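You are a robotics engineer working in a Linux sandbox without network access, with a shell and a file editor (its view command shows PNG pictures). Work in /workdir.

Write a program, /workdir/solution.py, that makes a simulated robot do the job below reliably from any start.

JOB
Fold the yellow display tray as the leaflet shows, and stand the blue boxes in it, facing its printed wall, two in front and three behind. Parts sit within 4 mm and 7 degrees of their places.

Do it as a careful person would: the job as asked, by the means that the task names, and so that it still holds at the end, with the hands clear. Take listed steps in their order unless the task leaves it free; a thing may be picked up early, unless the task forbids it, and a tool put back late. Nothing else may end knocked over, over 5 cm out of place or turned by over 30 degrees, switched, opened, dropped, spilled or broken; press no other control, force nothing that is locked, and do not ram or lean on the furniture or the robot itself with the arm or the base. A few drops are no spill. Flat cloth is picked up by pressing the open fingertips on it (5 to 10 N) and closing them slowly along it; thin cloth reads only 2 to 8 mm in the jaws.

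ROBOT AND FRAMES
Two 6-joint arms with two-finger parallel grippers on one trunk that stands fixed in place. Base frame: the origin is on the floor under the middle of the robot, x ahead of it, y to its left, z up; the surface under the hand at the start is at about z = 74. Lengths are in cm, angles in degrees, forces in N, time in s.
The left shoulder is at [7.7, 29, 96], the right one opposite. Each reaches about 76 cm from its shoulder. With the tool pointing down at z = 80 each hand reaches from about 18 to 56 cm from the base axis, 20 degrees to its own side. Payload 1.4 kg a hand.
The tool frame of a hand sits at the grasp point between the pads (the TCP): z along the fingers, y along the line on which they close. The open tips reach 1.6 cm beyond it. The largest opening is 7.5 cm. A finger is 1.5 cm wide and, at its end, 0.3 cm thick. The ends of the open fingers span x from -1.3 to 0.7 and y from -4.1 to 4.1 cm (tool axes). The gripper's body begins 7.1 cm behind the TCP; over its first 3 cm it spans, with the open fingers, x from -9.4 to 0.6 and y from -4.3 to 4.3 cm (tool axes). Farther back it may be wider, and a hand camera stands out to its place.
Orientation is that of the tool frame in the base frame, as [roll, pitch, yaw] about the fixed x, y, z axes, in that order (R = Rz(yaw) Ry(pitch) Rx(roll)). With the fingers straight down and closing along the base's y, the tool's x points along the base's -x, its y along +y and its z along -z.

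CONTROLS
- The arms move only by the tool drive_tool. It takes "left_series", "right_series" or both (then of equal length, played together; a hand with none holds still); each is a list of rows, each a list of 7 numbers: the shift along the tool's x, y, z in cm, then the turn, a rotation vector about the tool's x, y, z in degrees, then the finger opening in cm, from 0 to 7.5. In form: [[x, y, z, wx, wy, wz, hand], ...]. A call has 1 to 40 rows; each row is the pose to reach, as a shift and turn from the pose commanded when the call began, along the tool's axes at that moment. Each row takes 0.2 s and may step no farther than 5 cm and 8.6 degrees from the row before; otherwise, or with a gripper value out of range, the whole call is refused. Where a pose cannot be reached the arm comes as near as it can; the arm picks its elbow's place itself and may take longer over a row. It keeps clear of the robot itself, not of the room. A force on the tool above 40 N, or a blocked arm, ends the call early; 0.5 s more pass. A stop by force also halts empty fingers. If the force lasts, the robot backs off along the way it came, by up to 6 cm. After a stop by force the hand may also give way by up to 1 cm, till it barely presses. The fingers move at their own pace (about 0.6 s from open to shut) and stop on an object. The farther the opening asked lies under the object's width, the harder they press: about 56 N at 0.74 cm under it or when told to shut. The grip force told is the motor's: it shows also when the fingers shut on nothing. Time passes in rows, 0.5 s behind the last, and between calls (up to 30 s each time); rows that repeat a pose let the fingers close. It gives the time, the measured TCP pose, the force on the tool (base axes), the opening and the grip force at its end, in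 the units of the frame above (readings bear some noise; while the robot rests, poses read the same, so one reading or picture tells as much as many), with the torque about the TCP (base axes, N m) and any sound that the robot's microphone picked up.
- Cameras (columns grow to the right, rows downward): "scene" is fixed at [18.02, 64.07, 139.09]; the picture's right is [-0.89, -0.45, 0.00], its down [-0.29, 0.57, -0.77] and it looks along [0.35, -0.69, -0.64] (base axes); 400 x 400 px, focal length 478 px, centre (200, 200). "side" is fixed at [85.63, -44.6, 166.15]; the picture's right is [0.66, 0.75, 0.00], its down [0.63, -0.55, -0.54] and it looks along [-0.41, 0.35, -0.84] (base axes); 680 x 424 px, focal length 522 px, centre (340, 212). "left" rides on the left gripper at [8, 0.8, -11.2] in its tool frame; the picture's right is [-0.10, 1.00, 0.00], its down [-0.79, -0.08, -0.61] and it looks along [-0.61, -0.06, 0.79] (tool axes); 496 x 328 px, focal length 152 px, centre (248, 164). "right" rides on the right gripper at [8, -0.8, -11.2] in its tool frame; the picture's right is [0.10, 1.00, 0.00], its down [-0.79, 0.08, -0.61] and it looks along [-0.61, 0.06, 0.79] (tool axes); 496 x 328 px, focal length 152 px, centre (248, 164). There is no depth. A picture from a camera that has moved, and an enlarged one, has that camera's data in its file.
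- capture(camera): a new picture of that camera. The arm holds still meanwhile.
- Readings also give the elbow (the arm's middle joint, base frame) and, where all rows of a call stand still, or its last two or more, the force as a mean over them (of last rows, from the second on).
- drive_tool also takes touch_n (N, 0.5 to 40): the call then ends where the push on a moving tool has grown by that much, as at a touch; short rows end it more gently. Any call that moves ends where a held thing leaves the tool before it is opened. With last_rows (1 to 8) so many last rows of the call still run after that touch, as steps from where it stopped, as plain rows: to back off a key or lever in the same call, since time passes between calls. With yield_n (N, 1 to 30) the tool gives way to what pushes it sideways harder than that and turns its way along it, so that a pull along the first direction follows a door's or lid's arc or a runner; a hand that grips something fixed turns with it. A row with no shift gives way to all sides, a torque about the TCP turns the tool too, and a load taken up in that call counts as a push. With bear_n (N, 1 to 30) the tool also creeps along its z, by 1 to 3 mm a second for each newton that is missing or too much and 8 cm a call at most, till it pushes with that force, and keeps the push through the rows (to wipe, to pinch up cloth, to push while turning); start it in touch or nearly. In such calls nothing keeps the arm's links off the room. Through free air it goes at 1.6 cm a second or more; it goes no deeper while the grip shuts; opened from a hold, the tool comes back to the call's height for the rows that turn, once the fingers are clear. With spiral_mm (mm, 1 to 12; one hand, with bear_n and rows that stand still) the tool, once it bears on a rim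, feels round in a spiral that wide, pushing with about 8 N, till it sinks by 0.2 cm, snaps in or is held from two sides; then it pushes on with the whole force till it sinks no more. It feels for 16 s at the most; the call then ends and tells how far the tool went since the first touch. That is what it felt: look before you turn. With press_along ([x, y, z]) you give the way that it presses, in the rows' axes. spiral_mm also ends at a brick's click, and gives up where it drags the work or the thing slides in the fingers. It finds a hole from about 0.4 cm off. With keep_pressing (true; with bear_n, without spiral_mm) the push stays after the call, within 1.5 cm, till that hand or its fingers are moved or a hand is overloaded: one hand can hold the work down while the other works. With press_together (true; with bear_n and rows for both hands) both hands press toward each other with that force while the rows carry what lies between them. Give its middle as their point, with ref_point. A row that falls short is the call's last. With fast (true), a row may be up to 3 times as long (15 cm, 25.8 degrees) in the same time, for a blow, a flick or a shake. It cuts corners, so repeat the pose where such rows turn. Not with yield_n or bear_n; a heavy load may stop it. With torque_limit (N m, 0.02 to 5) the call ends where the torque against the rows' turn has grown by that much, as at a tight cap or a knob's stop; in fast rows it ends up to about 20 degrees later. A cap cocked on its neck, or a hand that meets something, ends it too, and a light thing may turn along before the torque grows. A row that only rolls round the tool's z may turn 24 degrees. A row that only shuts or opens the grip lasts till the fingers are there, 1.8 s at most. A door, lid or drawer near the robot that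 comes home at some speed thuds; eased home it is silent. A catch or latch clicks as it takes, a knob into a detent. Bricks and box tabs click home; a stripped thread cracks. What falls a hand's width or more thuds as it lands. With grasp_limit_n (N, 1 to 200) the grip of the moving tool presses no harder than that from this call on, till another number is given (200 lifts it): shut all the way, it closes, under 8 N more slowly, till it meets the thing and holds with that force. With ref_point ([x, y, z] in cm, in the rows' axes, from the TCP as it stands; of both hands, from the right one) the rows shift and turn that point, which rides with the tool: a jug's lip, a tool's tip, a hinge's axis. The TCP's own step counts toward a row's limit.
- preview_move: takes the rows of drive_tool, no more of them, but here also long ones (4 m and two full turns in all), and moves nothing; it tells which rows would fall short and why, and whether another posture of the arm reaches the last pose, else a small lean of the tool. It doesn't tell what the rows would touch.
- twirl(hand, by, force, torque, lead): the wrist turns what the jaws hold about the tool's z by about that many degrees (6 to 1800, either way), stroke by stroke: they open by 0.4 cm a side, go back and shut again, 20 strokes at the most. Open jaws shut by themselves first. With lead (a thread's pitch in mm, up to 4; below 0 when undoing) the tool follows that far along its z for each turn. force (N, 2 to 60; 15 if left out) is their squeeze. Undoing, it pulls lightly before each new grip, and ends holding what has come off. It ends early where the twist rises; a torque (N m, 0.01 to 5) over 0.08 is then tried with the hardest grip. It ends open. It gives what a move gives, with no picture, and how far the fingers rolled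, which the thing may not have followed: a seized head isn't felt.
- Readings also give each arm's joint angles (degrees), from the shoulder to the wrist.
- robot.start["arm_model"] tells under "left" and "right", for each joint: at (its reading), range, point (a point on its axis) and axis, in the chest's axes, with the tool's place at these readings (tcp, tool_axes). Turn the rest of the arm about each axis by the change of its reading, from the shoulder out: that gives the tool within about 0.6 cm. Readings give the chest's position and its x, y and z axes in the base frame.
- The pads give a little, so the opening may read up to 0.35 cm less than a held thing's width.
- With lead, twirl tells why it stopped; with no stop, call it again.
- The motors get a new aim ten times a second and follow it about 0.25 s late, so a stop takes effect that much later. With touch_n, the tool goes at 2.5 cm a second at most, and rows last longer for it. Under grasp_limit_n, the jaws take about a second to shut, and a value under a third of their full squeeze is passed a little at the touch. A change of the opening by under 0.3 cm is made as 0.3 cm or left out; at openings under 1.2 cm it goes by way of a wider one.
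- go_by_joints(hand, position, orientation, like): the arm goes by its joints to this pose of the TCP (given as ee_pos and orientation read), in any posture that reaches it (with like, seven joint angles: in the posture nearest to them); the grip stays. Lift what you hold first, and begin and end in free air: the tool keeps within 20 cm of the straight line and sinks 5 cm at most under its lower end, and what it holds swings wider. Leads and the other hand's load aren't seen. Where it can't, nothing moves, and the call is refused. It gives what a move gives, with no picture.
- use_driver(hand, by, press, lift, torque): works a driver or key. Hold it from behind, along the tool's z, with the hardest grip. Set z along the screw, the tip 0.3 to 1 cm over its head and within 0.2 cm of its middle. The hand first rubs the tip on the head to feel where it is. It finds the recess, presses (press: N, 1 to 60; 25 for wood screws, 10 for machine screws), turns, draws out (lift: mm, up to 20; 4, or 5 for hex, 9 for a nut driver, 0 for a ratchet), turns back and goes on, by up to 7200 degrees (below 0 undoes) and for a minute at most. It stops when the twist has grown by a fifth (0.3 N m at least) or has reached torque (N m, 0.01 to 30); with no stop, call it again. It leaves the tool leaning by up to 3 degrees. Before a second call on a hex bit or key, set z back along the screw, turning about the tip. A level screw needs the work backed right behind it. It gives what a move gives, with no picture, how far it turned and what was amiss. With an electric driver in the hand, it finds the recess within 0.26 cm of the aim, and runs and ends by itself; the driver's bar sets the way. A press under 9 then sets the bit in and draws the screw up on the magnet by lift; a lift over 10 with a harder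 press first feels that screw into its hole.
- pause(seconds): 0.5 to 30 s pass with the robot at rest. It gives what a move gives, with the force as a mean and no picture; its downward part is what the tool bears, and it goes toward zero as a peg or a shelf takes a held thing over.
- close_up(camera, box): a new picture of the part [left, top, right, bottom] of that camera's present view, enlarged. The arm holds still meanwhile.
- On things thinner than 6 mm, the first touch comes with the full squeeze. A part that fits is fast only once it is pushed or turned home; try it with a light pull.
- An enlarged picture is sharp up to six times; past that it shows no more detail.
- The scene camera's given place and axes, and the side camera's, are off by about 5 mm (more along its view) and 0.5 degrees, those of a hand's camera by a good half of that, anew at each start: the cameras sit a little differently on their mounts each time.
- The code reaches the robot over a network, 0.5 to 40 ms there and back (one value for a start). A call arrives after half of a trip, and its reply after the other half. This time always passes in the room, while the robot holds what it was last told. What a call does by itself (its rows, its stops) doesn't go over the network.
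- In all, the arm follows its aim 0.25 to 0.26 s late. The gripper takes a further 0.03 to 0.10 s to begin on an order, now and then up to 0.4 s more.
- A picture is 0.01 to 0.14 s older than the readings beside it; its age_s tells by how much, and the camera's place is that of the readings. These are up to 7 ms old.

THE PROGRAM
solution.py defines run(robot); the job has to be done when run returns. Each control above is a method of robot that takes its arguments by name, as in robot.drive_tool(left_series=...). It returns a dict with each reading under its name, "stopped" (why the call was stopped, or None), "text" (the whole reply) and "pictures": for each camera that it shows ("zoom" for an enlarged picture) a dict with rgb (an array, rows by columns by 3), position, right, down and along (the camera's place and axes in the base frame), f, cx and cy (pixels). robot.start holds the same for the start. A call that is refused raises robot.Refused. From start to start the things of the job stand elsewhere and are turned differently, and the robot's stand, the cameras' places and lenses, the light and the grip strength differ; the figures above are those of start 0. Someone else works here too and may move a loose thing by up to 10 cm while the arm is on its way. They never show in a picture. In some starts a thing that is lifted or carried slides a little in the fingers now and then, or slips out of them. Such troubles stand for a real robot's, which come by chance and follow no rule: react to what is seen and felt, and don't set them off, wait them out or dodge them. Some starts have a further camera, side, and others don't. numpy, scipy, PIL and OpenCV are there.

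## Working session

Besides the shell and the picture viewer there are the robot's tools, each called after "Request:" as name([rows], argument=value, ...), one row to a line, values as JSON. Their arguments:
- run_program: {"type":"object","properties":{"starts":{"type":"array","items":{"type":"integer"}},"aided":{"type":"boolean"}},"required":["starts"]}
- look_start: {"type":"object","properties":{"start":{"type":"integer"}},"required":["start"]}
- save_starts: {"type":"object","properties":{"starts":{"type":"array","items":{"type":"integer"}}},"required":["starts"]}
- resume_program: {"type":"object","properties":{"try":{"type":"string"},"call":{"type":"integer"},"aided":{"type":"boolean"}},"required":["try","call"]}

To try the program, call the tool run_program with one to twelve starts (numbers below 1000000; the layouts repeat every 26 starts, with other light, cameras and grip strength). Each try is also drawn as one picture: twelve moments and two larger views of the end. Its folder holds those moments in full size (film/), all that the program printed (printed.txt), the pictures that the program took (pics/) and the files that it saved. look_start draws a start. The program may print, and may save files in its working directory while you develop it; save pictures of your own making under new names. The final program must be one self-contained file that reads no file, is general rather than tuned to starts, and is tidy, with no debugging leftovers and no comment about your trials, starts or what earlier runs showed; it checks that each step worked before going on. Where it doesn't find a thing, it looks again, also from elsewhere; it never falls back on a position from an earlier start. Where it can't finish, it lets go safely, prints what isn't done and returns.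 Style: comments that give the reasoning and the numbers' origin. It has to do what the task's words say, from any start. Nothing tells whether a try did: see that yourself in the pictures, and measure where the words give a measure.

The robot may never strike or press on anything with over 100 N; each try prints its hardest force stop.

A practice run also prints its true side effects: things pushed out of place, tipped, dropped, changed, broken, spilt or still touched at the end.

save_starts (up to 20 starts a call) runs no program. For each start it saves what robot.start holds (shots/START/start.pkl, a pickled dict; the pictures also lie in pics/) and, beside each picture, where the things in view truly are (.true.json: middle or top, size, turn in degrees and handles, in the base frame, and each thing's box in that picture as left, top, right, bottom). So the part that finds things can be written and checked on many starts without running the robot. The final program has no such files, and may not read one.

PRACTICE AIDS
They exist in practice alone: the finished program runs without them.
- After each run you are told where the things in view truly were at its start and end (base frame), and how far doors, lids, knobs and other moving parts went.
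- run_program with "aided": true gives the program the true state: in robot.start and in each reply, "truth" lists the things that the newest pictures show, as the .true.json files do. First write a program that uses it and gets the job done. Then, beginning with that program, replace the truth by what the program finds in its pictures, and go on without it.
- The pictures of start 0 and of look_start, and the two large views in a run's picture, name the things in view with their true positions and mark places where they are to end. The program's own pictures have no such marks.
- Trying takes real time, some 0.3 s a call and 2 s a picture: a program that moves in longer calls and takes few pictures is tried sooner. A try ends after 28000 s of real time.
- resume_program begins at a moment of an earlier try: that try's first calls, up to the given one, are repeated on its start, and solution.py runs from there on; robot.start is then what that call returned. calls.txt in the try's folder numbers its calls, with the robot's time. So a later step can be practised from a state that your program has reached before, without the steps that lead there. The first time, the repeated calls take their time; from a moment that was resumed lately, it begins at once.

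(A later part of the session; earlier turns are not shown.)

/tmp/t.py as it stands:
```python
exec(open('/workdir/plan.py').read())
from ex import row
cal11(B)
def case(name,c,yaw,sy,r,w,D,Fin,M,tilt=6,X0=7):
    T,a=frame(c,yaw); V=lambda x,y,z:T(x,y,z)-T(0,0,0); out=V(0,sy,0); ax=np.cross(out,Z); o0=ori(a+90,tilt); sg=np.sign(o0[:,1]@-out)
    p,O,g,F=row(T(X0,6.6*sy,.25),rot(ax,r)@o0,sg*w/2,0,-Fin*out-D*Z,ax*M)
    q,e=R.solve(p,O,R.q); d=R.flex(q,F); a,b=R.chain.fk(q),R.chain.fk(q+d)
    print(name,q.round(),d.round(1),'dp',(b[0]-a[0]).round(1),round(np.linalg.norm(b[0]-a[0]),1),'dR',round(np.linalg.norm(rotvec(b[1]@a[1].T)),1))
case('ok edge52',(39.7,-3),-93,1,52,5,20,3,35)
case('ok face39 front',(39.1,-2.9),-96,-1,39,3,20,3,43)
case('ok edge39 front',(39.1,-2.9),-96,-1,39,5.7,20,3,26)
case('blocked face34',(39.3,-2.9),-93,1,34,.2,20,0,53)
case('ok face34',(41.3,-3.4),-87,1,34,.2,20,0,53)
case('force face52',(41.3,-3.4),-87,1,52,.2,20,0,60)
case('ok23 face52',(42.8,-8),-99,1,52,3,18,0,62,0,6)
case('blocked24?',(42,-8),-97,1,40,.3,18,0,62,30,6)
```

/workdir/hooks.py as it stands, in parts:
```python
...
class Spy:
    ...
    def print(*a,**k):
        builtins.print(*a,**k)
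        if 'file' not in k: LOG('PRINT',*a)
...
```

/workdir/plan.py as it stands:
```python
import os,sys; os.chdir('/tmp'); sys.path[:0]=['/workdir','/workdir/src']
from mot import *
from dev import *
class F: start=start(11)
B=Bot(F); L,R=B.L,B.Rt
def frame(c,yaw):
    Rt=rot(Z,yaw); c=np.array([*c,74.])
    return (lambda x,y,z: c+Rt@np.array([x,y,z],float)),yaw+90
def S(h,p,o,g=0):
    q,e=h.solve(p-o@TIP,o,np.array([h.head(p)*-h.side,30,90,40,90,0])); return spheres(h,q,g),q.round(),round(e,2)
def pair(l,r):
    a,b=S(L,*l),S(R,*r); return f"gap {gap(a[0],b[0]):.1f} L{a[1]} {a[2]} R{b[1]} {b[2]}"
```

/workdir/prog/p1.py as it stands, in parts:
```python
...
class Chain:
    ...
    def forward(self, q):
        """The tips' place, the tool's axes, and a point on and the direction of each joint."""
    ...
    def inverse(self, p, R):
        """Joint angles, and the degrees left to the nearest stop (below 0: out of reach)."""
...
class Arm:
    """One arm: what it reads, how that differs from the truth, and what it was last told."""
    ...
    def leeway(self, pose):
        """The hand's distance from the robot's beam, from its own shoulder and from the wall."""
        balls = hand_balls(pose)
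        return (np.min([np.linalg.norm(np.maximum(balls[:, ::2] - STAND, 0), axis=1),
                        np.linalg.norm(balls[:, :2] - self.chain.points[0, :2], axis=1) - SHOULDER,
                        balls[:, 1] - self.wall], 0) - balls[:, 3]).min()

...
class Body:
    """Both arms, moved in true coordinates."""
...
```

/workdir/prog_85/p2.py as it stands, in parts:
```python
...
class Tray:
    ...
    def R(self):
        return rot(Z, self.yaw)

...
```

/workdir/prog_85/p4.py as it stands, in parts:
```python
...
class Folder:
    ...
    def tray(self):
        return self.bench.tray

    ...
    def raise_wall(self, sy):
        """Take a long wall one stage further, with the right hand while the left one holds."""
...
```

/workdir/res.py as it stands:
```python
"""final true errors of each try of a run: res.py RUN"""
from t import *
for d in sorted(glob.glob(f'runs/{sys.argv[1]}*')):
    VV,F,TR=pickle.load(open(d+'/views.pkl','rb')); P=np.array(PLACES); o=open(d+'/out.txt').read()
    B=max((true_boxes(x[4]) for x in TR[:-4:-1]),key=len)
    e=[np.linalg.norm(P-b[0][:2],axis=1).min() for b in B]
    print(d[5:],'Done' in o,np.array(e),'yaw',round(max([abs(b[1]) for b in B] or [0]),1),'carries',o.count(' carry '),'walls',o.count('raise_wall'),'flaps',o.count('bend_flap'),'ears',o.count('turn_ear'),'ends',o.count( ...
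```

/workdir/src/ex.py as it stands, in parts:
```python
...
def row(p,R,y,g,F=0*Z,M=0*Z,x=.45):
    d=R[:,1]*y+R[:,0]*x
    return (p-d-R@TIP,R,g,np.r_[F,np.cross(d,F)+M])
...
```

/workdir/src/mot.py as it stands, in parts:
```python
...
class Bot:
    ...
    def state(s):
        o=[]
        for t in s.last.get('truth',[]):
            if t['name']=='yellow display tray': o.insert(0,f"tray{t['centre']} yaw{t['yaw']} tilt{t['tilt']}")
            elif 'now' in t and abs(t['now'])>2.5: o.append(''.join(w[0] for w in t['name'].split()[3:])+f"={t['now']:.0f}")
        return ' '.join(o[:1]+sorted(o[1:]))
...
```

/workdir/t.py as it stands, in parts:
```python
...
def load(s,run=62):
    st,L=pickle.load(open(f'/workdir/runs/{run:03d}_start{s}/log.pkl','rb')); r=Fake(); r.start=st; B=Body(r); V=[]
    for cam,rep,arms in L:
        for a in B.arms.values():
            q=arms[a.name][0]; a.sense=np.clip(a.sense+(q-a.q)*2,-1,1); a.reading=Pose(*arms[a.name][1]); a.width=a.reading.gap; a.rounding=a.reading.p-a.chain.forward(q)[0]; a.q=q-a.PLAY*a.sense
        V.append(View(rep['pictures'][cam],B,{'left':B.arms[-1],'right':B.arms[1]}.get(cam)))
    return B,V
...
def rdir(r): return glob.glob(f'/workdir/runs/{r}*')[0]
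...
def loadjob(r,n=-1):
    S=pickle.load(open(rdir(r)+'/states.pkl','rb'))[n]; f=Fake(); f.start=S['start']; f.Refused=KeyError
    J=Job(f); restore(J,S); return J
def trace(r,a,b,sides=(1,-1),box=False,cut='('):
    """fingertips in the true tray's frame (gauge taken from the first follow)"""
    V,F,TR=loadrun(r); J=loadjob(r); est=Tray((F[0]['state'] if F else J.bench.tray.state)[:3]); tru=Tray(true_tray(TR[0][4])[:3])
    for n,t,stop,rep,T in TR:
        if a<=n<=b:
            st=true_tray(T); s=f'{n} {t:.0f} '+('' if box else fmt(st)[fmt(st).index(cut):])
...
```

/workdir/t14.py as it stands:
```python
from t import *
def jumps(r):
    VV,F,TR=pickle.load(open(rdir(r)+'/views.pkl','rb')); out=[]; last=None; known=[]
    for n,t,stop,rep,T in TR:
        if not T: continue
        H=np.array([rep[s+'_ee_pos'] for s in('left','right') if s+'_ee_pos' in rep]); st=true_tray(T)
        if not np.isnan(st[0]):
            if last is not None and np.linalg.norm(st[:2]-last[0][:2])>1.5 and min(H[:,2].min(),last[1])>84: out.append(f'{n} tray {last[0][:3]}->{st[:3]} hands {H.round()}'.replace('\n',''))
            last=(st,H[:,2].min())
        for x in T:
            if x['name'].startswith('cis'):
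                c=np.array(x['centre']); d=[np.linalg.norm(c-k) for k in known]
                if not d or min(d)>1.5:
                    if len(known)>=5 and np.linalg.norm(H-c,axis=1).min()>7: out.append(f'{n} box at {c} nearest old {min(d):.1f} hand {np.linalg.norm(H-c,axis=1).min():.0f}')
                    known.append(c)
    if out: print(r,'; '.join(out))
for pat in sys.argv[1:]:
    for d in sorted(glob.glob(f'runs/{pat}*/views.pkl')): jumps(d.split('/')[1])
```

Request:
run_program(starts=[49,56,31,33,34,38], aided=true)

```text
start 49: the program ran to its end; ended at 1276 s after 672 calls; force stops 1, the hardest at 40 N; side effects: none; picture: runs/085_start49/film.png
truly, at the start (base frame, cm): yellow display tray middle [52.8, 9.6, 74.1], turned -77.0 degrees; cistern block box middle [35.0, 34.6, 78.1], turned -108.0 degrees; cistern block box middle [49.6, 41.0, 78.1], turned 126.0 degrees; cistern block box middle [32.0, -8.9, 78.1], turned 94.0 degrees; cistern block box middle [49.3, -16.1, 78.1], turned -97.0 degrees; cistern block box middle [67.1, -9.8, 78.1], turned 174.0 degrees; yellow display tray left front ear middle [40.5, 21.2, 74.1], turned to 0.0 degrees (shut 90.0, open 0.0); yellow display tray left wall top middle [49.0, 26.2, 74.1], turned to 0.0 degrees (shut 90.0, open 0.0); yellow display tray left outer wall middle [49.7, 23.3, 74.1], turned to 0.0 degrees (shut 90.0, open 0.0); yellow display tray left inner wall middle [48.4, 29.0, 74.1], turned to 0.0 degrees (shut 90.0, open 0.0); yellow display tray front wall middle [43.5, 7.5, 74.1], turned to 0.0 degrees (shut 90.0, open 0.0); yellow display tray left back ear middle [58.9, 25.4, 74.1], turned to 0.0 degrees (shut 90.0, open 0.0); yellow display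 tray right front ear middle [46.8, -6.2, 74.1], turned to 0.0 degrees (shut 90.0, open 0.0); yellow display tray back wall middle [62.2, 11.8, 74.1], turned to 0.0 degrees (shut 90.0, open 0.0); yellow display tray right outer wall middle [56.0, -4.0, 74.1], turned to 0.0 degrees (shut 90.0, open 0.0); yellow display tray right wall top middle [56.6, -6.9, 74.1], turned to 0.0 degrees (shut 90.0, open 0.0)
truly, at the end (base frame, cm): yellow display tray middle [36.2, -0.9, 74.1], turned -95.0 degrees; cistern block box middle [32.9, -3.9, 78.4], turned -95.0 degrees; cistern block box middle [33.6, 2.5, 78.4], turned -96.0 degrees; cistern block box middle [39.8, 5.5, 78.4], turned -95.0 degrees; cistern block box middle [39.2, -1.1, 78.4], turned -95.0 degrees; cistern block box middle [38.6, -7.7, 78.4], turned -95.0 degrees; yellow display tray right wall top middle [35.2, -11.9, 79.5], turned to 88.7 degrees (shut 90.0, open 0.0); yellow display tray right outer wall middle [35.2, -12.2, 76.8], turned to 89.5 degrees (shut 90.0, open 0.0); yellow display tray right front ear middle [31.4, -11.5, 76.7], turned to 89.6 degrees (shut 90.0, open 0.0); yellow display tray right inner wall middle [35.3, -11.5, 76.9], turned to 90.5 degrees (shut 90.0, open 0.0); yellow display tray right back ear middle [39.1, -12.2, 76.7], turned to 89.6 degrees (shut 90.0, open 0.0); yellow display tray left wall top middle [37.2, 10.1, 79.5], turned to 89.7 degrees (shut 90.0, open 0.0); yellow display tray left front ear middle [33.4, 10.4, 76.7], turned to 89.6 degrees (shut 90.0, open 0.0); yellow display tray left outer wall middle [37.3, 10.4, 76.8], turned to 89.5 degrees (shut 90.0, open 0.0); yellow display tray left inner wall middle [37.2, 9.7, 76.8], turned to 89.5 degrees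 (shut 90.0, open 0.0); yellow display tray left back ear middle [41.1, 9.7, 76.7], turned to 89.6 degrees (shut 90.0, open 0.0)
truly, parts that move: yellow display tray left front ear turns from 90 (shut) to 0 (open) degrees: 0 at the start, -73 to 161.8 on the way, 89.6 at the end; yellow display tray left wall top turns from 90 (shut) to 0 (open) degrees: 0 at the start, -0.2 to 92 on the way, 89.7 at the end; yellow display tray left outer wall turns from 90 (shut) to 0 (open) degrees: 0 at the start, -0.1 to 90.6 on the way, 89.5 at the end; yellow display tray left inner wall turns from 90 (shut) to 0 (open) degrees: 0 at the start, -0.1 to 111.1 on the way, 89.5 at the end; yellow display tray front wall turns from 90 (shut) to 0 (open) degrees: 0 at the start, 0 to 159.8 on the way, 89.4 at the end; yellow display tray left back ear turns from 90 (shut) to 0 (open) degrees: 0 at the start, -29.3 to 156.3 on the way, 89.6 at the end; yellow display tray right front ear turns from 90 (shut) to 0 (open) degrees: 0 at the start, -73 to 162.7 on the way, 89.6 at the end; yellow display tray back wall turns from 90 (shut) to 0 (open) degrees: 0 at the start, 0 to 147.5 on the way, 89.4 at the end
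Done: the tray is locked and the five boxes stand in their places.

start 56: the program ran to its end; ended at 1330 s after 710 calls; force stops 0; side effects: none; picture: runs/085_start56/film.png
truly, at the start (base frame, cm): yellow display tray middle [50.0, 5.4, 74.1], turned -74.0 degrees; cistern block box middle [34.2, 26.5, 78.1], turned -78.0 degrees; cistern block box middle [49.7, 34.3, 78.1], turned -71.0 degrees; cistern block box middle [33.3, -25.1, 78.1], turned -75.0 degrees; cistern block box middle [42.5, -31.6, 78.1], turned -117.0 degrees; cistern block box middle [69.7, -22.1, 78.1], turned -88.0 degrees; yellow display tray left front ear middle [37.0, 16.2, 74.1], turned to 0.0 degrees (shut 90.0, open 0.0); yellow display tray right front ear middle [45.0, -10.8, 74.1], turned to 0.0 degrees (shut 90.0, open 0.0); yellow display tray front wall middle [40.9, 2.7, 74.1], turned to 0.0 degrees (shut 90.0, open 0.0); yellow display tray left outer wall middle [46.1, 18.8, 74.1], turned to 0.0 degrees (shut 90.0, open 0.0); yellow display tray left wall top middle [45.2, 21.7, 74.1], turned to 0.0 degrees (shut 90.0, open 0.0); yellow display tray left inner wall middle [44.4, 24.5, 74.1], turned to 0.0 degrees (shut 90.0, open 0.0); yellow display tray right outer wall middle [54.0, -8.0, 74.1], turned to 0.0 degrees (shut 90.0, open 0.0); yellow display tray right wall top middle [54.9, -10.9, 74.1], turned to 0.0 degrees (shut 90.0, open 0.0); yellow display tray right inner wall middle [55.7, -13.7, 74.1], turned to 0.0 degrees (shut 90.0, open 0.0); yellow display tray left back ear middle [55.1, 21.6, 74.1], turned to 0.0 degrees (shut 90.0, open 0.0)
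truly, at the end (base frame, cm): yellow display tray middle [37.2, -1.5, 74.1], turned -91.0 degrees; cistern block box middle [40.3, -1.6, 78.4], turned -91.0 degrees; cistern block box middle [40.0, -8.3, 78.4], turned -91.0 degrees; cistern block box middle [34.3, 1.8, 78.4], turned -91.0 degrees; cistern block box middle [34.2, -4.8, 78.4], turned -92.0 degrees; cistern block box middle [40.4, 5.0, 78.4], turned -91.0 degrees; yellow display tray right wall top middle [37.0, -12.5, 79.5], turned to 88.7 degrees (shut 90.0, open 0.0); yellow display tray right front ear middle [33.1, -12.4, 76.7], turned to 89.6 degrees (shut 90.0, open 0.0); yellow display tray right outer wall middle [37.0, -12.8, 76.8], turned to 89.5 degrees (shut 90.0, open 0.0); yellow display tray right inner wall middle [37.0, -12.1, 76.9], turned to 90.5 degrees (shut 90.0, open 0.0); yellow display tray left wall top middle [37.4, 9.5, 79.5], turned to 88.5 degrees (shut 90.0, open 0.0); yellow display tray right back ear middle [40.8, -12.6, 76.7], turned to 89.6 degrees (shut 90.0, open 0.0); yellow display tray left front ear middle [33.5, 9.6, 76.7], turned to 89.6 degrees (shut 90.0, open 0.0); yellow display tray left outer wall middle [37.4, 9.9, 76.8], turned to 89.5 degrees (shut 90.0, open 0.0); yellow display tray left inner wall middle [37.3, 9.2, 76.9], turned to 90.8 degrees (shut 90.0, open 0.0); yellow display tray left back ear middle [41.2, 9.5, 76.7], turned to 89.6 degrees (shut 90.0, open 0.0)
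truly, parts that move: yellow display tray left front ear turns from 90 (shut) to 0 (open) degrees: 0 at the start, -77.1 to 161.6 on the way, 89.6 at the end; yellow display tray right front ear turns from 90 (shut) to 0 (open) degrees: 0 at the start, -77.1 to 162 on the way, 89.6 at the end; yellow display tray front wall turns from 90 (shut) to 0 (open) degrees: 0 at the start, 0 to 160.7 on the way, 89.4 at the end; yellow display tray left outer wall turns from 90 (shut) to 0 (open) degrees: 0 at the start, 0 to 90.5 on the way, 89.5 at the end; yellow display tray left wall top turns from 90 (shut) to 0 (open) degrees: 0 at the start, 0 to 98.1 on the way, 88.5 at the end; yellow display tray left inner wall turns from 90 (shut) to 0 (open) degrees: 0 at the start, 0 to 107.6 on the way, 90.8 at the end; yellow display tray right outer wall turns from 90 (shut) to 0 (open) degrees: 0 at the start, -0.1 to 90.6 on the way, 89.5 at the end; yellow display tray right wall top turns from 90 (shut) to 0 (open) degrees: 0 at the start, -0.1 to 93 on the way, 88.7 at the end
creasing an end flap: stopped in row 1 (left hand): the held thing left the tool; the commanded pose is now the measured one; looking again
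creasing an end flap: stopped in row 5 (right hand): the held thing left the tool; the commanded pose is now the measured one; looking again
Done: the tray is locked and the five boxes stand in their places.

start 31: the program ran to its end; ended at 1276 s after 677 calls; force stops 0; side effects: none; picture: runs/085_start31/film.png
truly, at the start (base frame, cm): yellow display tray middle [53.3, 1.2, 74.1], turned -78.0 degrees; cistern block box middle [48.8, 29.8, 78.1], turned -86.0 degrees; cistern block box middle [69.8, 24.5, 78.1], turned -118.0 degrees; cistern block box middle [41.1, -28.1, 78.1], turned 73.0 degrees; cistern block box middle [51.2, -31.6, 78.1], turned -114.0 degrees; cistern block box middle [66.8, -24.1, 78.1], turned -122.0 degrees; yellow display tray left inner wall middle [49.2, 20.7, 74.1], turned to 0.0 degrees (shut 90.0, open 0.0); yellow display tray left front ear middle [41.2, 13.1, 74.1], turned to 0.0 degrees (shut 90.0, open 0.0); yellow display tray left wall top middle [49.8, 17.8, 74.1], turned to 0.0 degrees (shut 90.0, open 0.0); yellow display tray right front ear middle [46.9, -14.5, 74.1], turned to 0.0 degrees (shut 90.0, open 0.0); yellow display tray left outer wall middle [50.4, 14.9, 74.1], turned to 0.0 degrees (shut 90.0, open 0.0)
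truly, at the end (base frame, cm): yellow display tray middle [35.7, -1.8, 74.1], turned -95.0 degrees; cistern block box middle [38.8, -2.0, 78.4], turned -95.0 degrees; cistern block box middle [39.4, 4.6, 78.4], turned -95.0 degrees; cistern block box middle [33.0, 1.9, 78.4], turned -95.0 degrees; cistern block box middle [38.1, -8.8, 78.4], turned -95.0 degrees; cistern block box middle [32.5, -4.8, 78.4], turned -95.0 degrees; yellow display tray right wall top middle [34.7, -12.8, 79.5], turned to 88.9 degrees (shut 90.0, open 0.0); yellow display tray right outer wall middle [34.7, -13.1, 76.8], turned to 89.5 degrees (shut 90.0, open 0.0); yellow display tray right front ear middle [30.9, -12.4, 76.7], turned to 89.6 degrees (shut 90.0, open 0.0); yellow display tray right inner wall middle [34.8, -12.4, 76.9], turned to 90.4 degrees (shut 90.0, open 0.0); yellow display tray right back ear middle [38.6, -13.1, 76.7], turned to 89.6 degrees (shut 90.0, open 0.0); yellow display tray left wall top middle [36.8, 9.2, 79.5], turned to 89.1 degrees (shut 90.0, open 0.0); yellow display tray left front ear middle [32.9, 9.5, 76.7], turned to 89.6 degrees (shut 90.0, open 0.0); yellow display tray left outer wall middle [36.8, 9.5, 76.8], turned to 89.5 degrees (shut 90.0, open 0.0); yellow display tray left inner wall middle [36.7, 8.8, 76.9], turned to 90.1 degrees (shut 90.0, open 0.0); yellow display tray left back ear middle [40.6, 8.8, 76.7], turned to 89.6 degrees (shut 90.0, open 0.0)
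truly, parts that move: yellow display tray left inner wall turns from 90 (shut) to 0 (open) degrees: 0 at the start, 0 to 106.6 on the way, 90.1 at the end; yellow display tray left front ear turns from 90 (shut) to 0 (open) degrees: 0 at the start, -77.4 to 161.7 on the way, 89.6 at the end; yellow display tray left wall top turns from 90 (shut) to 0 (open) degrees: 0 at the start, -0.3 to 94.8 on the way, 89.1 at the end; yellow display tray right front ear turns from 90 (shut) to 0 (open) degrees: 0 at the start, -77.4 to 163.3 on the way, 89.6 at the end; yellow display tray left outer wall turns from 90 (shut) to 0 (open) degrees: 0 at the start, 0 to 90.5 on the way, 89.5 at the end; yellow display tray right inner wall turns from 90 (shut) to 0 (open) degrees: 0 at the start, 0 to 111.2 on the way, 90.4 at the end; yellow display tray right wall top turns from 90 (shut) to 0 (open) degrees: 0 at the start, 0 to 92.3 on the way, 88.9 at the end; yellow display tray left back ear turns from 90 (shut) to 0 (open) degrees: 0 at the start, -38.7 to 157.2 on the way, 89.6 at the end
raising a long wall: the robot fell short of a pose; looking again
raising a long wall: the robot fell short of a pose; looking again
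raising a long wall: the robot fell short of a pose; looking again
Done: the tray is locked and the five boxes stand in their places.

start 33: the program ran to its end; ended at 860 s after 466 calls; force stops 0; side effects: offer tray is still touched; picture: runs/085_start33/film.png
truly, at the start (base frame, cm): yellow display tray middle [46.9, 9.2, 74.1], turned -114.0 degrees; cistern block box middle [47.4, 39.7, 78.1], turned 128.0 degrees; cistern block box middle [61.7, 35.7, 78.1], turned 43.0 degrees; cistern block box middle [35.0, -18.4, 78.1], turned -114.0 degrees; cistern block box middle [48.5, -21.8, 78.1], turned -74.0 degrees; cistern block box middle [66.5, -24.7, 78.1], turned 67.0 degrees; yellow display tray right inner wall middle [38.8, -9.0, 74.1], turned to 0.0 degrees (shut 90.0, open 0.0); yellow display tray right wall top middle [40.0, -6.3, 74.1], turned to 0.0 degrees (shut 90.0, open 0.0); yellow display tray right front ear middle [32.6, 0.2, 74.1], turned to 0.0 degrees (shut 90.0, open 0.0); yellow display tray right outer wall middle [41.2, -3.6, 74.1], turned to 0.0 degrees (shut 90.0, open 0.0); yellow display tray front wall middle [38.2, 13.1, 74.1], turned to 0.0 degrees (shut 90.0, open 0.0); yellow display tray right back ear middle [49.8, -7.5, 74.1], turned to 0.0 degrees (shut 90.0, open 0.0); yellow display tray left front ear middle [44.0, 25.9, 74.1], turned to 0.0 degrees (shut 90.0, open 0.0); yellow display tray left outer wall middle [52.6, 22.0, 74.1], turned to 0.0 degrees (shut 90.0, open 0.0); yellow display tray back wall middle [55.7, 5.3, 74.1], turned to 0.0 degrees (shut 90.0, open 0.0); yellow display tray left wall top middle [53.8, 24.8, 74.1], turned to 0.0 degrees (shut 90.0, open 0.0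)
truly, at the end (base frame, cm): yellow display tray middle [35.5, -1.8, 74.1], turned -99.0 degrees; cistern block box middle [47.4, 39.7, 78.1], turned 128.0 degrees; cistern block box middle [61.7, 35.7, 78.1], turned 43.0 degrees; cistern block box middle [57.6, -24.8, 78.1], turned -174.0 degrees; cistern block box middle [52.9, -33.5, 78.1], turned 176.0 degrees; cistern block box middle [66.5, -24.7, 78.1], turned 67.0 degrees; yellow display tray left outer wall middle [37.8, 12.0, 74.2], turned to 0.7 degrees (shut 90.0, open 0.0); yellow display tray front wall middle [26.1, -0.2, 74.7], turned to 11.0 degrees (shut 90.0, open 0.0); yellow display tray right front ear middle [24.0, -14.1, 74.6], turned to 0.0 degrees (shut 90.0, open 0.0); yellow display tray left wall top middle [38.3, 15.0, 74.2], turned to 0.5 degrees (shut 90.0, open 0.0); yellow display tray left back ear middle [45.9, 10.6, 76.6], turned to -20.3 degrees (shut 90.0, open 0.0); yellow display tray back wall middle [42.5, -3.0, 76.8], turned to 85.4 degrees (shut 90.0, open 0.0); yellow display tray left inner wall middle [38.8, 17.7, 75.2], turned to 20.6 degrees (shut 90.0, open 0.0); yellow display tray left front ear middle [28.6, 13.6, 74.6], turned to 0.2 degrees (shut 90.0, open 0.0); yellow display tray right outer wall middle [33.2, -15.6, 74.2], turned to 0.1 degrees (shut 90.0, open 0.0); yellow display tray right wall top middle [32.7, -18.5, 74.2], turned to 0.1 degrees (shut 90.0, open 0.0)
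truly, parts that move: yellow display tray right inner wall turns from 90 (shut) to 0 (open) degrees: 0 at the start, 0 to 48.8 on the way, 19.7 at the end; yellow display tray right wall top turns from 90 (shut) to 0 (open) degrees: 0 at the start, -0.1 to 5.2 on the way, 0.1 at the end; yellow display tray right front ear turns from 90 (shut) to 0 (open) degrees: 0 at the start, 0 to 0.1 on the way, 0 at the end; yellow display tray right outer wall turns from 90 (shut) to 0 (open) degrees: 0 at the start, -0.1 to 0.2 on the way, 0.1 at the end; yellow display tray front wall turns from 90 (shut) to 0 (open) degrees: 0 at the start, 0 to 32 on the way, 11 at the end; yellow display tray right back ear turns from 90 (shut) to 0 (open) degrees: 0 at the start, -33.6 to 0.1 on the way, -20.3 at the end; yellow display tray left front ear turns from 90 (shut) to 0 (open) degrees: 0 at the start, 0 to 0.3 on the way, 0.2 at the end; yellow display tray left outer wall turns from 90 (shut) to 0 (open) degrees: 0 at the start, -0.1 to 0.7 on the way, 0.7 at the end
raising a long wall: stopped in row 13 (right hand): the held thing left the tool; the commanded pose is now the measured one; looking again
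raising a long wall: the robot fell short of a pose; looking again
raising a long wall: the robot fell short of a pose; looking again
raising a long wall: the robot fell short of a pose; looking again
raising a long wall: the robot fell short of a pose; looking again
raising a long wall: the robot fell short of a pose; looking again
raising a long wall: the robot fell short of a pose; looking again
raising a long wall: the robot fell short of a pose; looking again
raising a long wall: the robot fell short of a pose; looking again

start 34: the program ran to its end; ended at 1044 s after 542 calls; force stops 1, the hardest at 40 N; side effects: none; picture: runs/085_start34/film.png
truly, at the start (base frame, cm): yellow display tray middle [50.3, -9.2, 74.1], turned -88.0 degrees; cistern block box middle [48.0, 20.7, 78.1], turned -55.0 degrees; cistern block box middle [59.2, 23.4, 78.1], turned -90.0 degrees; cistern block box middle [34.1, -34.1, 78.1], turned -92.0 degrees; cistern block box middle [42.8, -35.9, 78.1], turned 138.0 degrees; cistern block box middle [59.1, -36.8, 78.1], turned -126.0 degrees; yellow display tray right front ear middle [41.4, -23.7, 74.1], turned to 0.0 degrees (shut 90.0, open 0.0); yellow display tray right inner wall middle [51.1, -29.1, 74.1], turned to 0.0 degrees (shut 90.0, open 0.0); yellow display tray right wall top middle [51.0, -26.2, 74.1], turned to 0.0 degrees (shut 90.0, open 0.0); yellow display tray left inner wall middle [49.5, 10.7, 74.1], turned to 0.0 degrees (shut 90.0, open 0.0)
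truly, at the end (base frame, cm): yellow display tray middle [37.0, -2.3, 74.1], turned -97.0 degrees; cistern block box middle [40.8, 3.8, 78.4], turned -97.0 degrees; cistern block box middle [39.9, -2.8, 78.4], turned -97.0 degrees; cistern block box middle [33.4, -5.2, 78.4], turned -96.0 degrees; cistern block box middle [34.1, 1.4, 78.4], turned -96.0 degrees; cistern block box middle [39.1, -9.2, 78.4], turned -97.0 degrees; yellow display tray right wall top middle [35.7, -13.3, 79.5], turned to 88.9 degrees (shut 90.0, open 0.0); yellow display tray right outer wall middle [35.6, -13.6, 76.8], turned to 89.5 degrees (shut 90.0, open 0.0); yellow display tray right front ear middle [31.8, -12.8, 76.7], turned to 89.6 degrees (shut 90.0, open 0.0); yellow display tray right inner wall middle [35.7, -12.9, 76.9], turned to 90.4 degrees (shut 90.0, open 0.0); yellow display tray right back ear middle [39.5, -13.7, 76.7], turned to 89.6 degrees (shut 90.0, open 0.0); yellow display tray left wall top middle [38.3, 8.6, 79.5], turned to 89.5 degrees (shut 90.0, open 0.0); yellow display tray left front ear middle [34.4, 9.0, 76.7], turned to 89.6 degrees (shut 90.0, open 0.0); yellow display tray left outer wall middle [38.3, 8.9, 76.8], turned to 89.5 degrees (shut 90.0, open 0.0); yellow display tray left inner wall middle [38.2, 8.2, 76.8], turned to 89.7 degrees (shut 90.0, open 0.0); yellow display tray left back ear middle [42.1, 8.1, 76.7], turned to 89.6 degrees (shut 90.0, open 0.0)
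truly, parts that move: yellow display tray right front ear turns from 90 (shut) to 0 (open) degrees: 0 at the start, -75.6 to 161.8 on the way, 89.6 at the end; yellow display tray right inner wall turns from 90 (shut) to 0 (open) degrees: 0 at the start, 0 to 109.9 on the way, 90.4 at the end; yellow display tray right wall top turns from 90 (shut) to 0 (open) degrees: 0 at the start, 0 to 98 on the way, 88.9 at the end; yellow display tray left inner wall turns from 90 (shut) to 0 (open) degrees: 0 at the start, 0 to 111.2 on the way, 89.7 at the end; yellow display tray right outer wall turns from 90 (shut) to 0 (open) degrees: 0 at the start, 0 to 90.6 on the way, 89.5 at the end; yellow display tray front wall turns from 90 (shut) to 0 (open) degrees: 0 at the start, 0 to 160.3 on the way, 89.4 at the end; yellow display tray right back ear turns from 90 (shut) to 0 (open) degrees: 0 at the start, -70.2 to 158.3 on the way, 89.6 at the end; yellow display tray left front ear turns from 90 (shut) to 0 (open) degrees: 0 at the start, -75.6 to 161.6 on the way, 89.6 at the end
Done: the tray is locked and the five boxes stand in their places.

start 38: the program ran to its end; ended at 1144 s after 593 calls; force stops 0; side effects: none; picture: runs/085_start38/film.png
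truly, at the start (base frame, cm): yellow display tray middle [48.8, 3.7, 74.1], turned -94.0 degrees; cistern block box middle [35.1, 37.4, 78.1], turned 41.0 degrees; cistern block box middle [55.3, 34.0, 78.1], turned 24.0 degrees; cistern block box middle [35.5, -25.0, 78.1], turned -111.0 degrees; cistern block box middle [35.8, -16.1, 78.1], turned -93.0 degrees; cistern block box middle [62.0, -18.5, 78.1], turned -91.0 degrees; yellow display tray left front ear middle [40.3, 18.4, 74.1], turned to 0.0 degrees (shut 90.0, open 0.0); yellow display tray right front ear middle [38.4, -9.7, 74.1], turned to 0.0 degrees (shut 90.0, open 0.0); yellow display tray left outer wall middle [49.7, 17.7, 74.1], turned to 0.0 degrees (shut 90.0, open 0.0); yellow display tray front wall middle [39.3, 4.4, 74.1], turned to 0.0 degrees (shut 90.0, open 0.0); yellow display tray left wall top middle [49.9, 20.7, 74.1], turned to 0.0 degrees (shut 90.0, open 0.0); yellow display tray left inner wall middle [50.1, 23.6, 74.1], turned to 0.0 degrees (shut 90.0, open 0.0); yellow display tray right outer wall middle [47.9, -10.3, 74.1], turned to 0.0 degrees (shut 90.0, open 0.0); yellow display tray right wall top middle [47.7, -13.2, 74.1], turned to 0.0 degrees (shut 90.0, open 0.0); yellow display tray right inner wall middle [47.5, -16.2, 74.1], turned to 0.0 degrees (shut 90.0, open 0.0); yellow display tray left back ear middle [59.2, 17.1, 74.1], turned to 0.0 degrees (shut 90.0, open 0.0)
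truly, at the end (base frame, cm): yellow display tray middle [36.4, -1.1, 74.1], turned -97.0 degrees; cistern block box middle [40.2, 5.0, 78.4], turned -97.0 degrees; cistern block box middle [33.7, 2.5, 78.4], turned -97.0 degrees; cistern block box middle [39.4, -1.4, 78.4], turned -96.0 degrees; cistern block box middle [32.8, -3.9, 78.4], turned -97.0 degrees; cistern block box middle [38.6, -8.2, 78.4], turned -97.0 degrees; yellow display tray right wall top middle [35.1, -12.1, 79.5], turned to 89.4 degrees (shut 90.0, open 0.0); yellow display tray right outer wall middle [35.0, -12.4, 76.8], turned to 89.5 degrees (shut 90.0, open 0.0); yellow display tray right front ear middle [31.2, -11.6, 76.7], turned to 89.6 degrees (shut 90.0, open 0.0); yellow display tray left wall top middle [37.7, 9.8, 79.5], turned to 89.0 degrees (shut 90.0, open 0.0); yellow display tray right inner wall middle [35.1, -11.7, 76.9], turned to 89.9 degrees (shut 90.0, open 0.0); yellow display tray left front ear middle [33.8, 10.3, 76.7], turned to 89.6 degrees (shut 90.0, open 0.0); yellow display tray right back ear middle [38.9, -12.5, 76.7], turned to 89.6 degrees (shut 90.0, open 0.0); yellow display tray left outer wall middle [37.7, 10.1, 76.8], turned to 89.5 degrees (shut 90.0, open 0.0); yellow display tray left inner wall middle [37.6, 9.4, 76.9], turned to 90.2 degrees (shut 90.0, open 0.0); yellow display tray left back ear middle [41.5, 9.3, 76.7], turned to 89.6 degrees (shut 90.0, open 0.0)
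truly, parts that move: yellow display tray left front ear turns from 90 (shut) to 0 (open) degrees: 0 at the start, -77.7 to 162.6 on the way, 89.6 at the end; yellow display tray right front ear turns from 90 (shut) to 0 (open) degrees: 0 at the start, -77.7 to 162.4 on the way, 89.6 at the end; yellow display tray left outer wall turns from 90 (shut) to 0 (open) degrees: 0 at the start, -0.1 to 90.6 on the way, 89.5 at the end; yellow display tray front wall turns from 90 (shut) to 0 (open) degrees: 0 at the start, 0 to 160.9 on the way, 89.4 at the end; yellow display tray left wall top turns from 90 (shut) to 0 (open) degrees: 0 at the start, -0.1 to 93.9 on the way, 89 at the end; yellow display tray left inner wall turns from 90 (shut) to 0 (open) degrees: 0 at the start, 0 to 109.7 on the way, 90.2 at the end; yellow display tray right outer wall turns from 90 (shut) to 0 (open) degrees: 0 at the start, -0.1 to 90.9 on the way, 89.5 at the end; yellow display tray right wall top turns from 90 (shut) to 0 (open) degrees: 0 at the start, -0.2 to 89.4 on the way, 89.4 at the end
Done: the tray is locked and the five boxes stand in their places.
```

```bash
cd /workdir && export OMP_NUM_THREADS=1 OPENBLAS_NUM_THREADS=1; python3 res.py 085; grep -v -E "File|boxes \[|LET GO|PRINT" runs/085_start33/out.txt | sed -n '/raise_wall 1/,$p' | cut -c1-175 | sed 's/out of reach, approached as far as the arm can//' | head -32; echo; grep -B3 TEXT runs/085_start31/out.txt | grep -E "TEXT|see" | sed 's/out of reach, approached as far as the arm can//' | cut -c1-150
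```

```text
085_start31 True [0.08 0.06 0.11 0.12 0.1 ] yaw 0.3 carries 15 walls 13 flaps 2 ears 4 ends 2 slides 2 letgo 3
085_start33 False [36.27 38.43 25.68 29.08 33.08] yaw 166.0 carries 2 walls 15 flaps 2 ears 0 ends 0 slides 3 letgo 9
085_start34 True [0.1  0.13 0.17 0.24 0.15] yaw 0.8 carries 12 walls 10 flaps 3 ears 4 ends 2 slides 1 letgo 0
085_start38 True [0.11 0.04 0.1  0.23 0.1 ] yaw 0.8 carries 15 walls 10 flaps 4 ears 4 ends 2 slides 1 letgo 0
085_start49 True [0.04 0.22 0.1  0.11 0.12] yaw 0.8 carries 15 walls 16 flaps 2 ears 4 ends 2 slides 2 letgo 0
085_start56 True [0.11 0.16 0.16 0.14 0.14] yaw 1.0 carries 19 walls 11 flaps 2 ears 4 ends 2 slides 4 letgo 2
  98   179 raise_wall 1
 112   210    v31 see  (37.6 -0.3 -97.0) W 0 13 E 0 0 0 0 R 0 0 21 L 0 0 22 | d [ 0.2  0.1 -0. ]
 112   210 raise_wall 1
 123   234    v33 see  (37.5 -0.4 -97.3) W 0 30 E 0 0 0 0 R 0 0 21 L 0 0 22 | d [ 0.2  0.  -0.3]
 123   234 raise_wall 1
 155   290 slide_home
 164   309 slide_home
 173   328 raise_wall 1
 186   358    v49 see  (36.1 -1.6 -97.7) W 0 71 E 0 0 0 0 R 0 0 21 L 0 0 22 | d [0.2 0.  0.3]
 186   358 raise_wall 1
 201   380    v51 see  (35.7 -1.7 -99.6) W 0 86 E 0 -22 0 -19 R 0 0 21 L 0 0 22 | d [0.2 0.  0.4]
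 201   380 raise_wall -1
 209   399    TEXT right hand : row 14 (row 14: the arm would meet the robot's body; short by 0.5 cm and 1.0 degrees)
 238   446 raise_wall -1
 244   461    TEXT right hand : row 14 (row 14: the arm would meet the robot's body; short by 0.6 cm and 1.0 degrees)
 273   508 raise_wall -1
 279   524    TEXT right hand : row 14 (row 14: the arm would meet the robot's body; short by 0.3 cm and 1.0 degrees)
 308   570 raise_wall -1
 322   602    v83 see  (35.8 -1.7 -99.7) W 12 86 E 0 -22 0 -19 R 0 0 21 L 0 0 22 | d [0.3 0.1 0.3]
 322   602 raise_wall -1
 325   610    TEXT right hand : row 13 (row 13: the arm would meet the robot's body; short by 0.3 cm and 1.0 degrees)
 354   657 raise_wall -1
 360   672    TEXT right hand : row 13 (row 13: the arm would meet the robot's body; short by 0.5 cm and 1.0 degrees)
 389   719 raise_wall -1
 395   734    TEXT right hand : row 13 (row 13: the arm would meet the robot's body; short by 0.7 cm and 1.0 degrees)
 424   781 raise_wall -1
 430   796    TEXT right hand : row 13 (row 13: the arm would meet the robot's body; short by 0.5 cm and 1.0 degrees)
 459   843 raise_wall -1
 465   858    TEXT right hand : row 13 (row 13: the arm would meet the robot's body; short by 0.5 cm and 1.0 degrees)
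 466   860 END cpu 38

 159   298    v39 see  (35.8 -2.2 -95.9) W 0 87 E 0 -31 0 -25 R 0 0 20 L 0 0 20 | d [ 0.2 -0.4  0.1]
 167   317    TEXT right hand : row 14 (row 14: the arm would meet the robot's body; short by 0.4 cm and 1.0 degrees)
 202   379    TEXT right hand : row 15 (row 15: the arm would meet the robot's body; short by 0.5 cm and 1.0 degrees)
 237   442    TEXT right hand : row 15 (row 15: the arm would meet the robot's body; short by 0.4 cm and 1.0 degrees)
```

```bash
cd /workdir && export OMP_NUM_THREADS=1 OPENBLAS_NUM_THREADS=1; python3 - <<'E'
from t import *
trace('085_start33',124,133,(1,),cut='(')
for r,n in (('085_start33',201),('085_start31',159),('085_start34',None),('084_start29',None)):
    if n is None: n=int([l for l in open(rdir(r)+'/out.txt') if 'raise_wall -1' in l][0].split()[0])
    J=loadjob(r,n); b=J.bench; k=[0]; print(r,b.tray.state[:3],b.arms[1].errors[:9])
    def send(self,arms,rows,grip):
        k[0]+=1
        for a,p in zip(arms,rows[-1]): a.q=a.aim_q; a.sent=p; a.rounding=0.; a.width=6.2
        if arms[0].sx==1 and arms[0].aim.load.any():
            print(k[0],np.array([a.leeway(row[0]) for row in rows]).round(1)[::2]); p=rows[min(13,len(rows)-1)][0]; q=a.chain.inverse(p.p,p.R)[0]; print('   ',p.p,p.R[:,2],q,a.chain.forward(q)[2][[3,4]].ravel()); raise Trouble
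    Body.send=send; Arm.recheck=lambda s:None
    try: J.folder.raise_wall(-1)
    except Trouble: pass
E
grep -E "see |STOP|true|raise_wall" runs/085_start49/out.txt | sed -n '/raise_wall 1/,$p' | grep -v raise_wall | head -22 | cut -c1-75
```

```text
124 238 (37.3 -0.4 -97.0) W 0 30 E - 0 0 0 R 0 -0 - L 0 -0 21 | [ 6.5  9.1 11.6] w6.62 F[-9 -6 -1] 
125 239 (37.3 -0.4 -97.0) W 0 30 E - 0 0 0 R 0 -0 - L 0 -0 21 | [6.5 9.2 2.4] w6.62 F[0 0 2] 
126 242 (37.3 -0.4 -97.0) W 0 44 E - 0 0 0 R 0 -0 - L 0 -0 21 | [6.6 9.1 1.2] w3.87 F[1 1 1] stopped in row 14 (right hand): the held
127 246 (37.3 -0.4 -97.0) W 0 86 E - 0 0 0 R 0 -0 - L 0 -0 21 | [6.6 7.1 2.8] w0.61 F[-1  1  0] stopped in row 13 (right hand): the held
128 248 (36.1 -0.3 -101.0) W 0 59 E - 0 0 0 R 0 -0 - L 0 -0 21 | [6.1 8.9 2.8] w1.84 F[-1  0  0] 
129 249 (36.1 -0.3 -101.0) W 0 59 E - 0 0 0 R 0 -0 - L 0 -0 21 | [6.1 9.  2.8] w1.84 F[-1  0  0] 
130 250 (35.4 -0.3 -103.0) W 0 45 E - 0 0 0 R 0 -0 - L 0 -0 21 | [ 5.8  9.7 11.1] w1.82 F[-2 -2 -3] 
131 252 (35.4 -0.3 -103.0) W 0 45 E - 0 0 0 R 0 -0 - L 0 -0 21 | [ 5.8  9.7 11.1] w1.82 F[-1 -1 -2] 
132 252 (35.4 -0.3 -103.0) W 0 45 E - 0 0 0 R 0 -0 - L 0 -0 21 | [ 5.8  9.7 11.1] w1.82 F[-1  1 -2] 
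133 254 (35.4 -0.3 -103.0) W 0 45 E - 0 0 0 R 0 -0 - L 0 -0 21 | [ 5.8  9.8 11.1] w1.82 F[ 0  0 -2] 
085_start33 [ 35.7   -1.69 -99.63] [-0.29 -1.04  0.21 -0.9  -1.07  1.1  -0.12 -0.14  0.03]
8 [3.4 3.1 2.7 2.3 1.8 1.4 1.  0.5]
    [21.36 -9.53 70.88] [-0.09  0.01 -1.  ] [ 54.32  34.94 126.14  21.5   85.27 -27.07] [23.93 -5.02 96.42 26.04 -2.09 88.84]
085_start31 [ 35.81  -2.16 -95.92] [ 0.44  0.12 -0.58 -1.07  1.55 -0.52 -0.17 -0.14  0.46]
8 [3.5 3.3 2.9 2.5 2.  1.6 1.2 0.7]
    [ 21.14 -10.28  71.29] [-0.15  0.04 -0.99] [ 51.69  33.53 127.47  22.34  81.67 -30.92] [24.73 -6.29 96.79 26.91 -3.53 89.17]
085_start34 [ 36.23  -3.06 -97.93] [-0.1  -1.18  0.18  2.06  1.03 -0.62  0.2   0.06 -0.28]
8 [3.9 3.7 3.3 2.8 2.3 1.9 1.4 1. ]
    [21.77 -9.84 71.05] [-0.1   0.07 -0.99] [ 51.88  32.63 129.26  18.24  82.9  -29.8 ] [24.23 -6.75 96.81 26.66 -3.66 89.4 ]
084_start29 [ 36.32  -0.97 -95.66] [ 0.06 -0.79  0.46 -2.05 -0.54  1.36 -0.02 -0.14  0.34]
8 [4.3 4.  3.6 3.2 2.7 2.3 1.8 1.4]
    [22.01 -9.64 71.  ] [-0.13  0.01 -0.99] [ 52.75  36.1  123.79  24.41  83.8  -32.36] [25.13 -4.84 96.43 27.18 -2.14 88.76]
 149   277    v39 see  (36.8 -1.2 -94.1) W 0 5 E 0 0 0 0 R 0 0 20 L 0 0 22 
 159   297    v41 see  (36.8 -1.3 -94.1) W 0 5 E 0 0 0 0 R 0 0 20 L 0 0 22 
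 169   317    v43 see  (36.8 -1.3 -94.1) W 0 6 E 0 0 0 0 R 0 0 20 L 0 0 22 
 179   336    v45 see  (36.8 -1.3 -94.2) W 0 6 E 0 0 0 0 R 0 0 20 L 0 0 22 
 189   356    v47 see  (36.8 -1.2 -94.1) W 0 6 E 0 0 0 0 R 0 0 20 L 0 0 22 
 200   380    v49 see  (36.8 -1.3 -94.2) W 0 28 E 0 0 0 0 R 0 0 20 L 0 0 22
 211   406    v51 see  (36.7 -1.3 -94.1) W 0 68 E 0 0 0 0 R 0 0 20 L 0 0 22
 226   428    v53 see  (36.3 -1.3 -96.4) W 0 85 E 0 -14 0 -13 R 0 0 20 L 0 
 242   462    v55 see  (36.2 -1.4 -96.3) W 6 85 E 0 -14 0 -13 R 0 0 20 L 0 
 253   486    v57 see  (36.2 -1.4 -95.9) W 24 85 E 0 -14 0 -13 R 0 0 20 L 0
 263   507    v59 see  (36.3 -1.4 -95.9) W 24 85 E 0 -14 0 -13 R 0 0 20 L 0
 273   527    v61 see  (36.3 -1.4 -96.0) W 24 85 E 0 -14 0 -13 R 0 0 20 L 0
 284   551    v63 see  (36.3 -1.5 -96.0) W 36 85 E 0 -14 0 -13 R 0 0 20 L 0
 293   573    v65 see  (36.3 -1.4 -96.3) W 65 85 E 0 -14 0 -13 R 0 0 20 L 0
 308   596    v67 see  (36.3 -1.4 -96.4) W 83 85 E -17 -14 -16 -13 R 0 0 20
 323   618    v69 see  (36.2 -1.2 -96.0) W 89 85 E -35 -14 -32 -13 R 0 0 2 
 323   618        true (36.6 -0.9 -95.0) W 90 84 E -36 - -36 -13 R - -0 20 
 338   658    v71 see  (36.1 -1.3 -96.3) W 89 85 E -35 -14 85 -13 R 0 0 2 L
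 338   658        true (36.5 -0.9 -94.0) W 90 84 E -36 -13 - -13 R -0 0 20 
 348   684    v73 see  (36.0 -1.2 -95.8) W 89 85 E -35 -14 85 84 R 0 0 2 L 
 348   684        true (36.4 -0.8 -94.0) W 90 84 E -36 -13 - 83 R -0 0 20 L
 363   725    v75 see  (35.8 -1.2 -96.4) W 89 85 E 83 -14 85 84 R 0 0 2 L 0
```

```bash
cd /workdir && export OMP_NUM_THREADS=1 OPENBLAS_NUM_THREADS=1; python3 - <<'E' | sed 's/ E .* | / | /'
from t import *
trace('085_start49',152,154,(1,),cut='W'); trace('085_start49',192,195,(1,),cut='W'); trace('085_start49',256,259,(1,),cut='W');trace('085_start49',276,280,(1,),cut='W')
E
python3 t19.py flap 085 | cut -c1-170; grep -A3 "STOP" runs/085_start56/out.txt runs/084_start29/out.txt | grep -E "boxes|FAIL" | cut -c1-200; grep -B1 "STOP" runs/085_start56/out.txt | grep -v STOP| cut -c1-100;  python3 t14.py 085 | cut -c1-150 | head; python3 t14.py 084 | cut -c1-150 | head
```

```text
152 285 W 0 4 | [ 6.4 10.  -0.4] w7.11 F[ 0  0 20] 
153 287 W 0 6 | [ 6.4  9.7 -0.3] w5.10 F[-4 -2 17] 
154 290 W 0 6 | [ 6.6 10.8 -0. ] w7.38 F[-4 -2  7] 
192 365 W 0 6 | [ 6.5  9.9 -0.4] w7.04 F[ 5  2 20] 
193 367 W 0 7 | [ 6.6  9.4 -0.3] w5.75 F[ 3  0 17] 
194 370 W 0 61 | [6.3 8.1 1.6] w4.76 F[ 6  1 11] 
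195 372 W 0 27 | [ 6.5 10.3  1.6] w7.21 F[-2 -1  7] 
256 495 W 23 84 | [ 6.6 -9.9 -0.2] w6.60 F[ 1  1 19] 
257 496 W 23 84 | [ 6.7 -9.4 -0.1] w4.73 F[ 1  0 17] 
258 499 W 23 84 | [  6.6 -10.4   0.1] w7.21 F[4 1 3] 
259 502 W 23 84 | [  6.7 -10.3   7.5] w7.17 F[ 1  1 -3] 
276 535 W 24 84 | [ 6.7 -9.9 -0.2] w6.60 F[-2  2 20] 
277 537 W 24 84 | [ 6.7 -9.1 -0.2] w5.03 F[-1  0 18] 
278 541 W 75 84 | [ 6.9 -7.9  1.7] w4.39 F[-7 -2 12] 
279 543 W 36 84 | [ 6.7 -9.9  1.6] w6.90 F[1 1 6] 
280 546 W 36 84 | [  6.8 -10.2   7.3] w6.94 F[ 4  5 -1] 
085 31 1 w7.3/-0 w6.5/-0[15.9,-0.0 22.4,-0.3] w4.7/50[17.0,0.1 20.0,3.8] -> true 20 est 20
085 31 -1 w7.5/0 w6.7/-0[15.8,0.0 22.4,-0.1] w4.7/50[17.1,0.2 19.9,3.9] -> true 20 est 20
085 33 1 w7.3/-0 w6.3/0[16.1,0.2 22.4,0.0] w4.8/49[17.0,0.4 20.0,4.0] -> true 20 est 21
085 33 -1 w7.3/-0 w6.4/-0[15.9,0.2 22.4,-0.0] w4.6/50[17.1,0.4 19.9,4.0] -> true 21 est 22
085 34 1 w7.5/-0 w6.8/-0[15.5,-0.1 22.3,-0.3] w3.8/12[16.5,0.1 18.9,3.0] -> true 12 est 17
085 34 -1 w7.3/-0 w6.7/-0[15.8,-0.1 22.5,-0.2] w0.0/12[16.7,0.1 16.7,0.1] -> true 12 est 7
085 34 -1 w7.2/12 w6.1/12[16.4,-0.0 22.5,-0.2] w4.6/56[17.2,0.2 20.5,3.3] -> true 24 est 21
085 38 1 w7.2/-0 w6.4/-0[16.0,0.1 22.4,-0.0] w3.1/11[16.6,0.2 18.6,2.5] -> true 11 est 8
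085 38 1 w7.2/11 w6.3/11[16.1,0.2 22.4,-0.0] w4.6/55[17.0,0.4 20.4,3.4] -> true 24 est 21
085 38 -1 w7.3/-0 w6.3/-0[16.1,-0.2 22.4,-0.4] w2.4/8[16.5,-0.0 18.1,1.8] -> true 8 est 7
085 38 -1 w7.2/8 w6.2/8[16.1,-0.1 22.3,-0.3] w4.7/51[17.0,0.1 20.3,3.4] -> true 21 est 20
085 49 1 w7.3/-0 w6.4/-0[16.0,-0.2 22.4,-0.4] w4.7/49[17.0,0.2 19.8,3.8] -> true 20 est 20
085 49 -1 w7.5/-0 w6.5/-0[15.9,0.1 22.4,-0.1] w4.7/49[17.0,0.3 19.9,3.8] -> true 20 est 22
085 56 1 w7.5/-0 w6.7/-0[15.7,0.2 22.4,0.0] w4.5/52[17.1,0.5 19.8,4.2] -> true 22 est 25
085 56 -1 w7.2/-0 w6.3/-0[16.1,-0.1 22.4,-0.3] w4.2/17[16.7,0.1 19.3,3.4] -> true 17 est 20
084_start29 60 box at [ 31.3 -25.4  78.1] nearest old 4.2 hand 8
```

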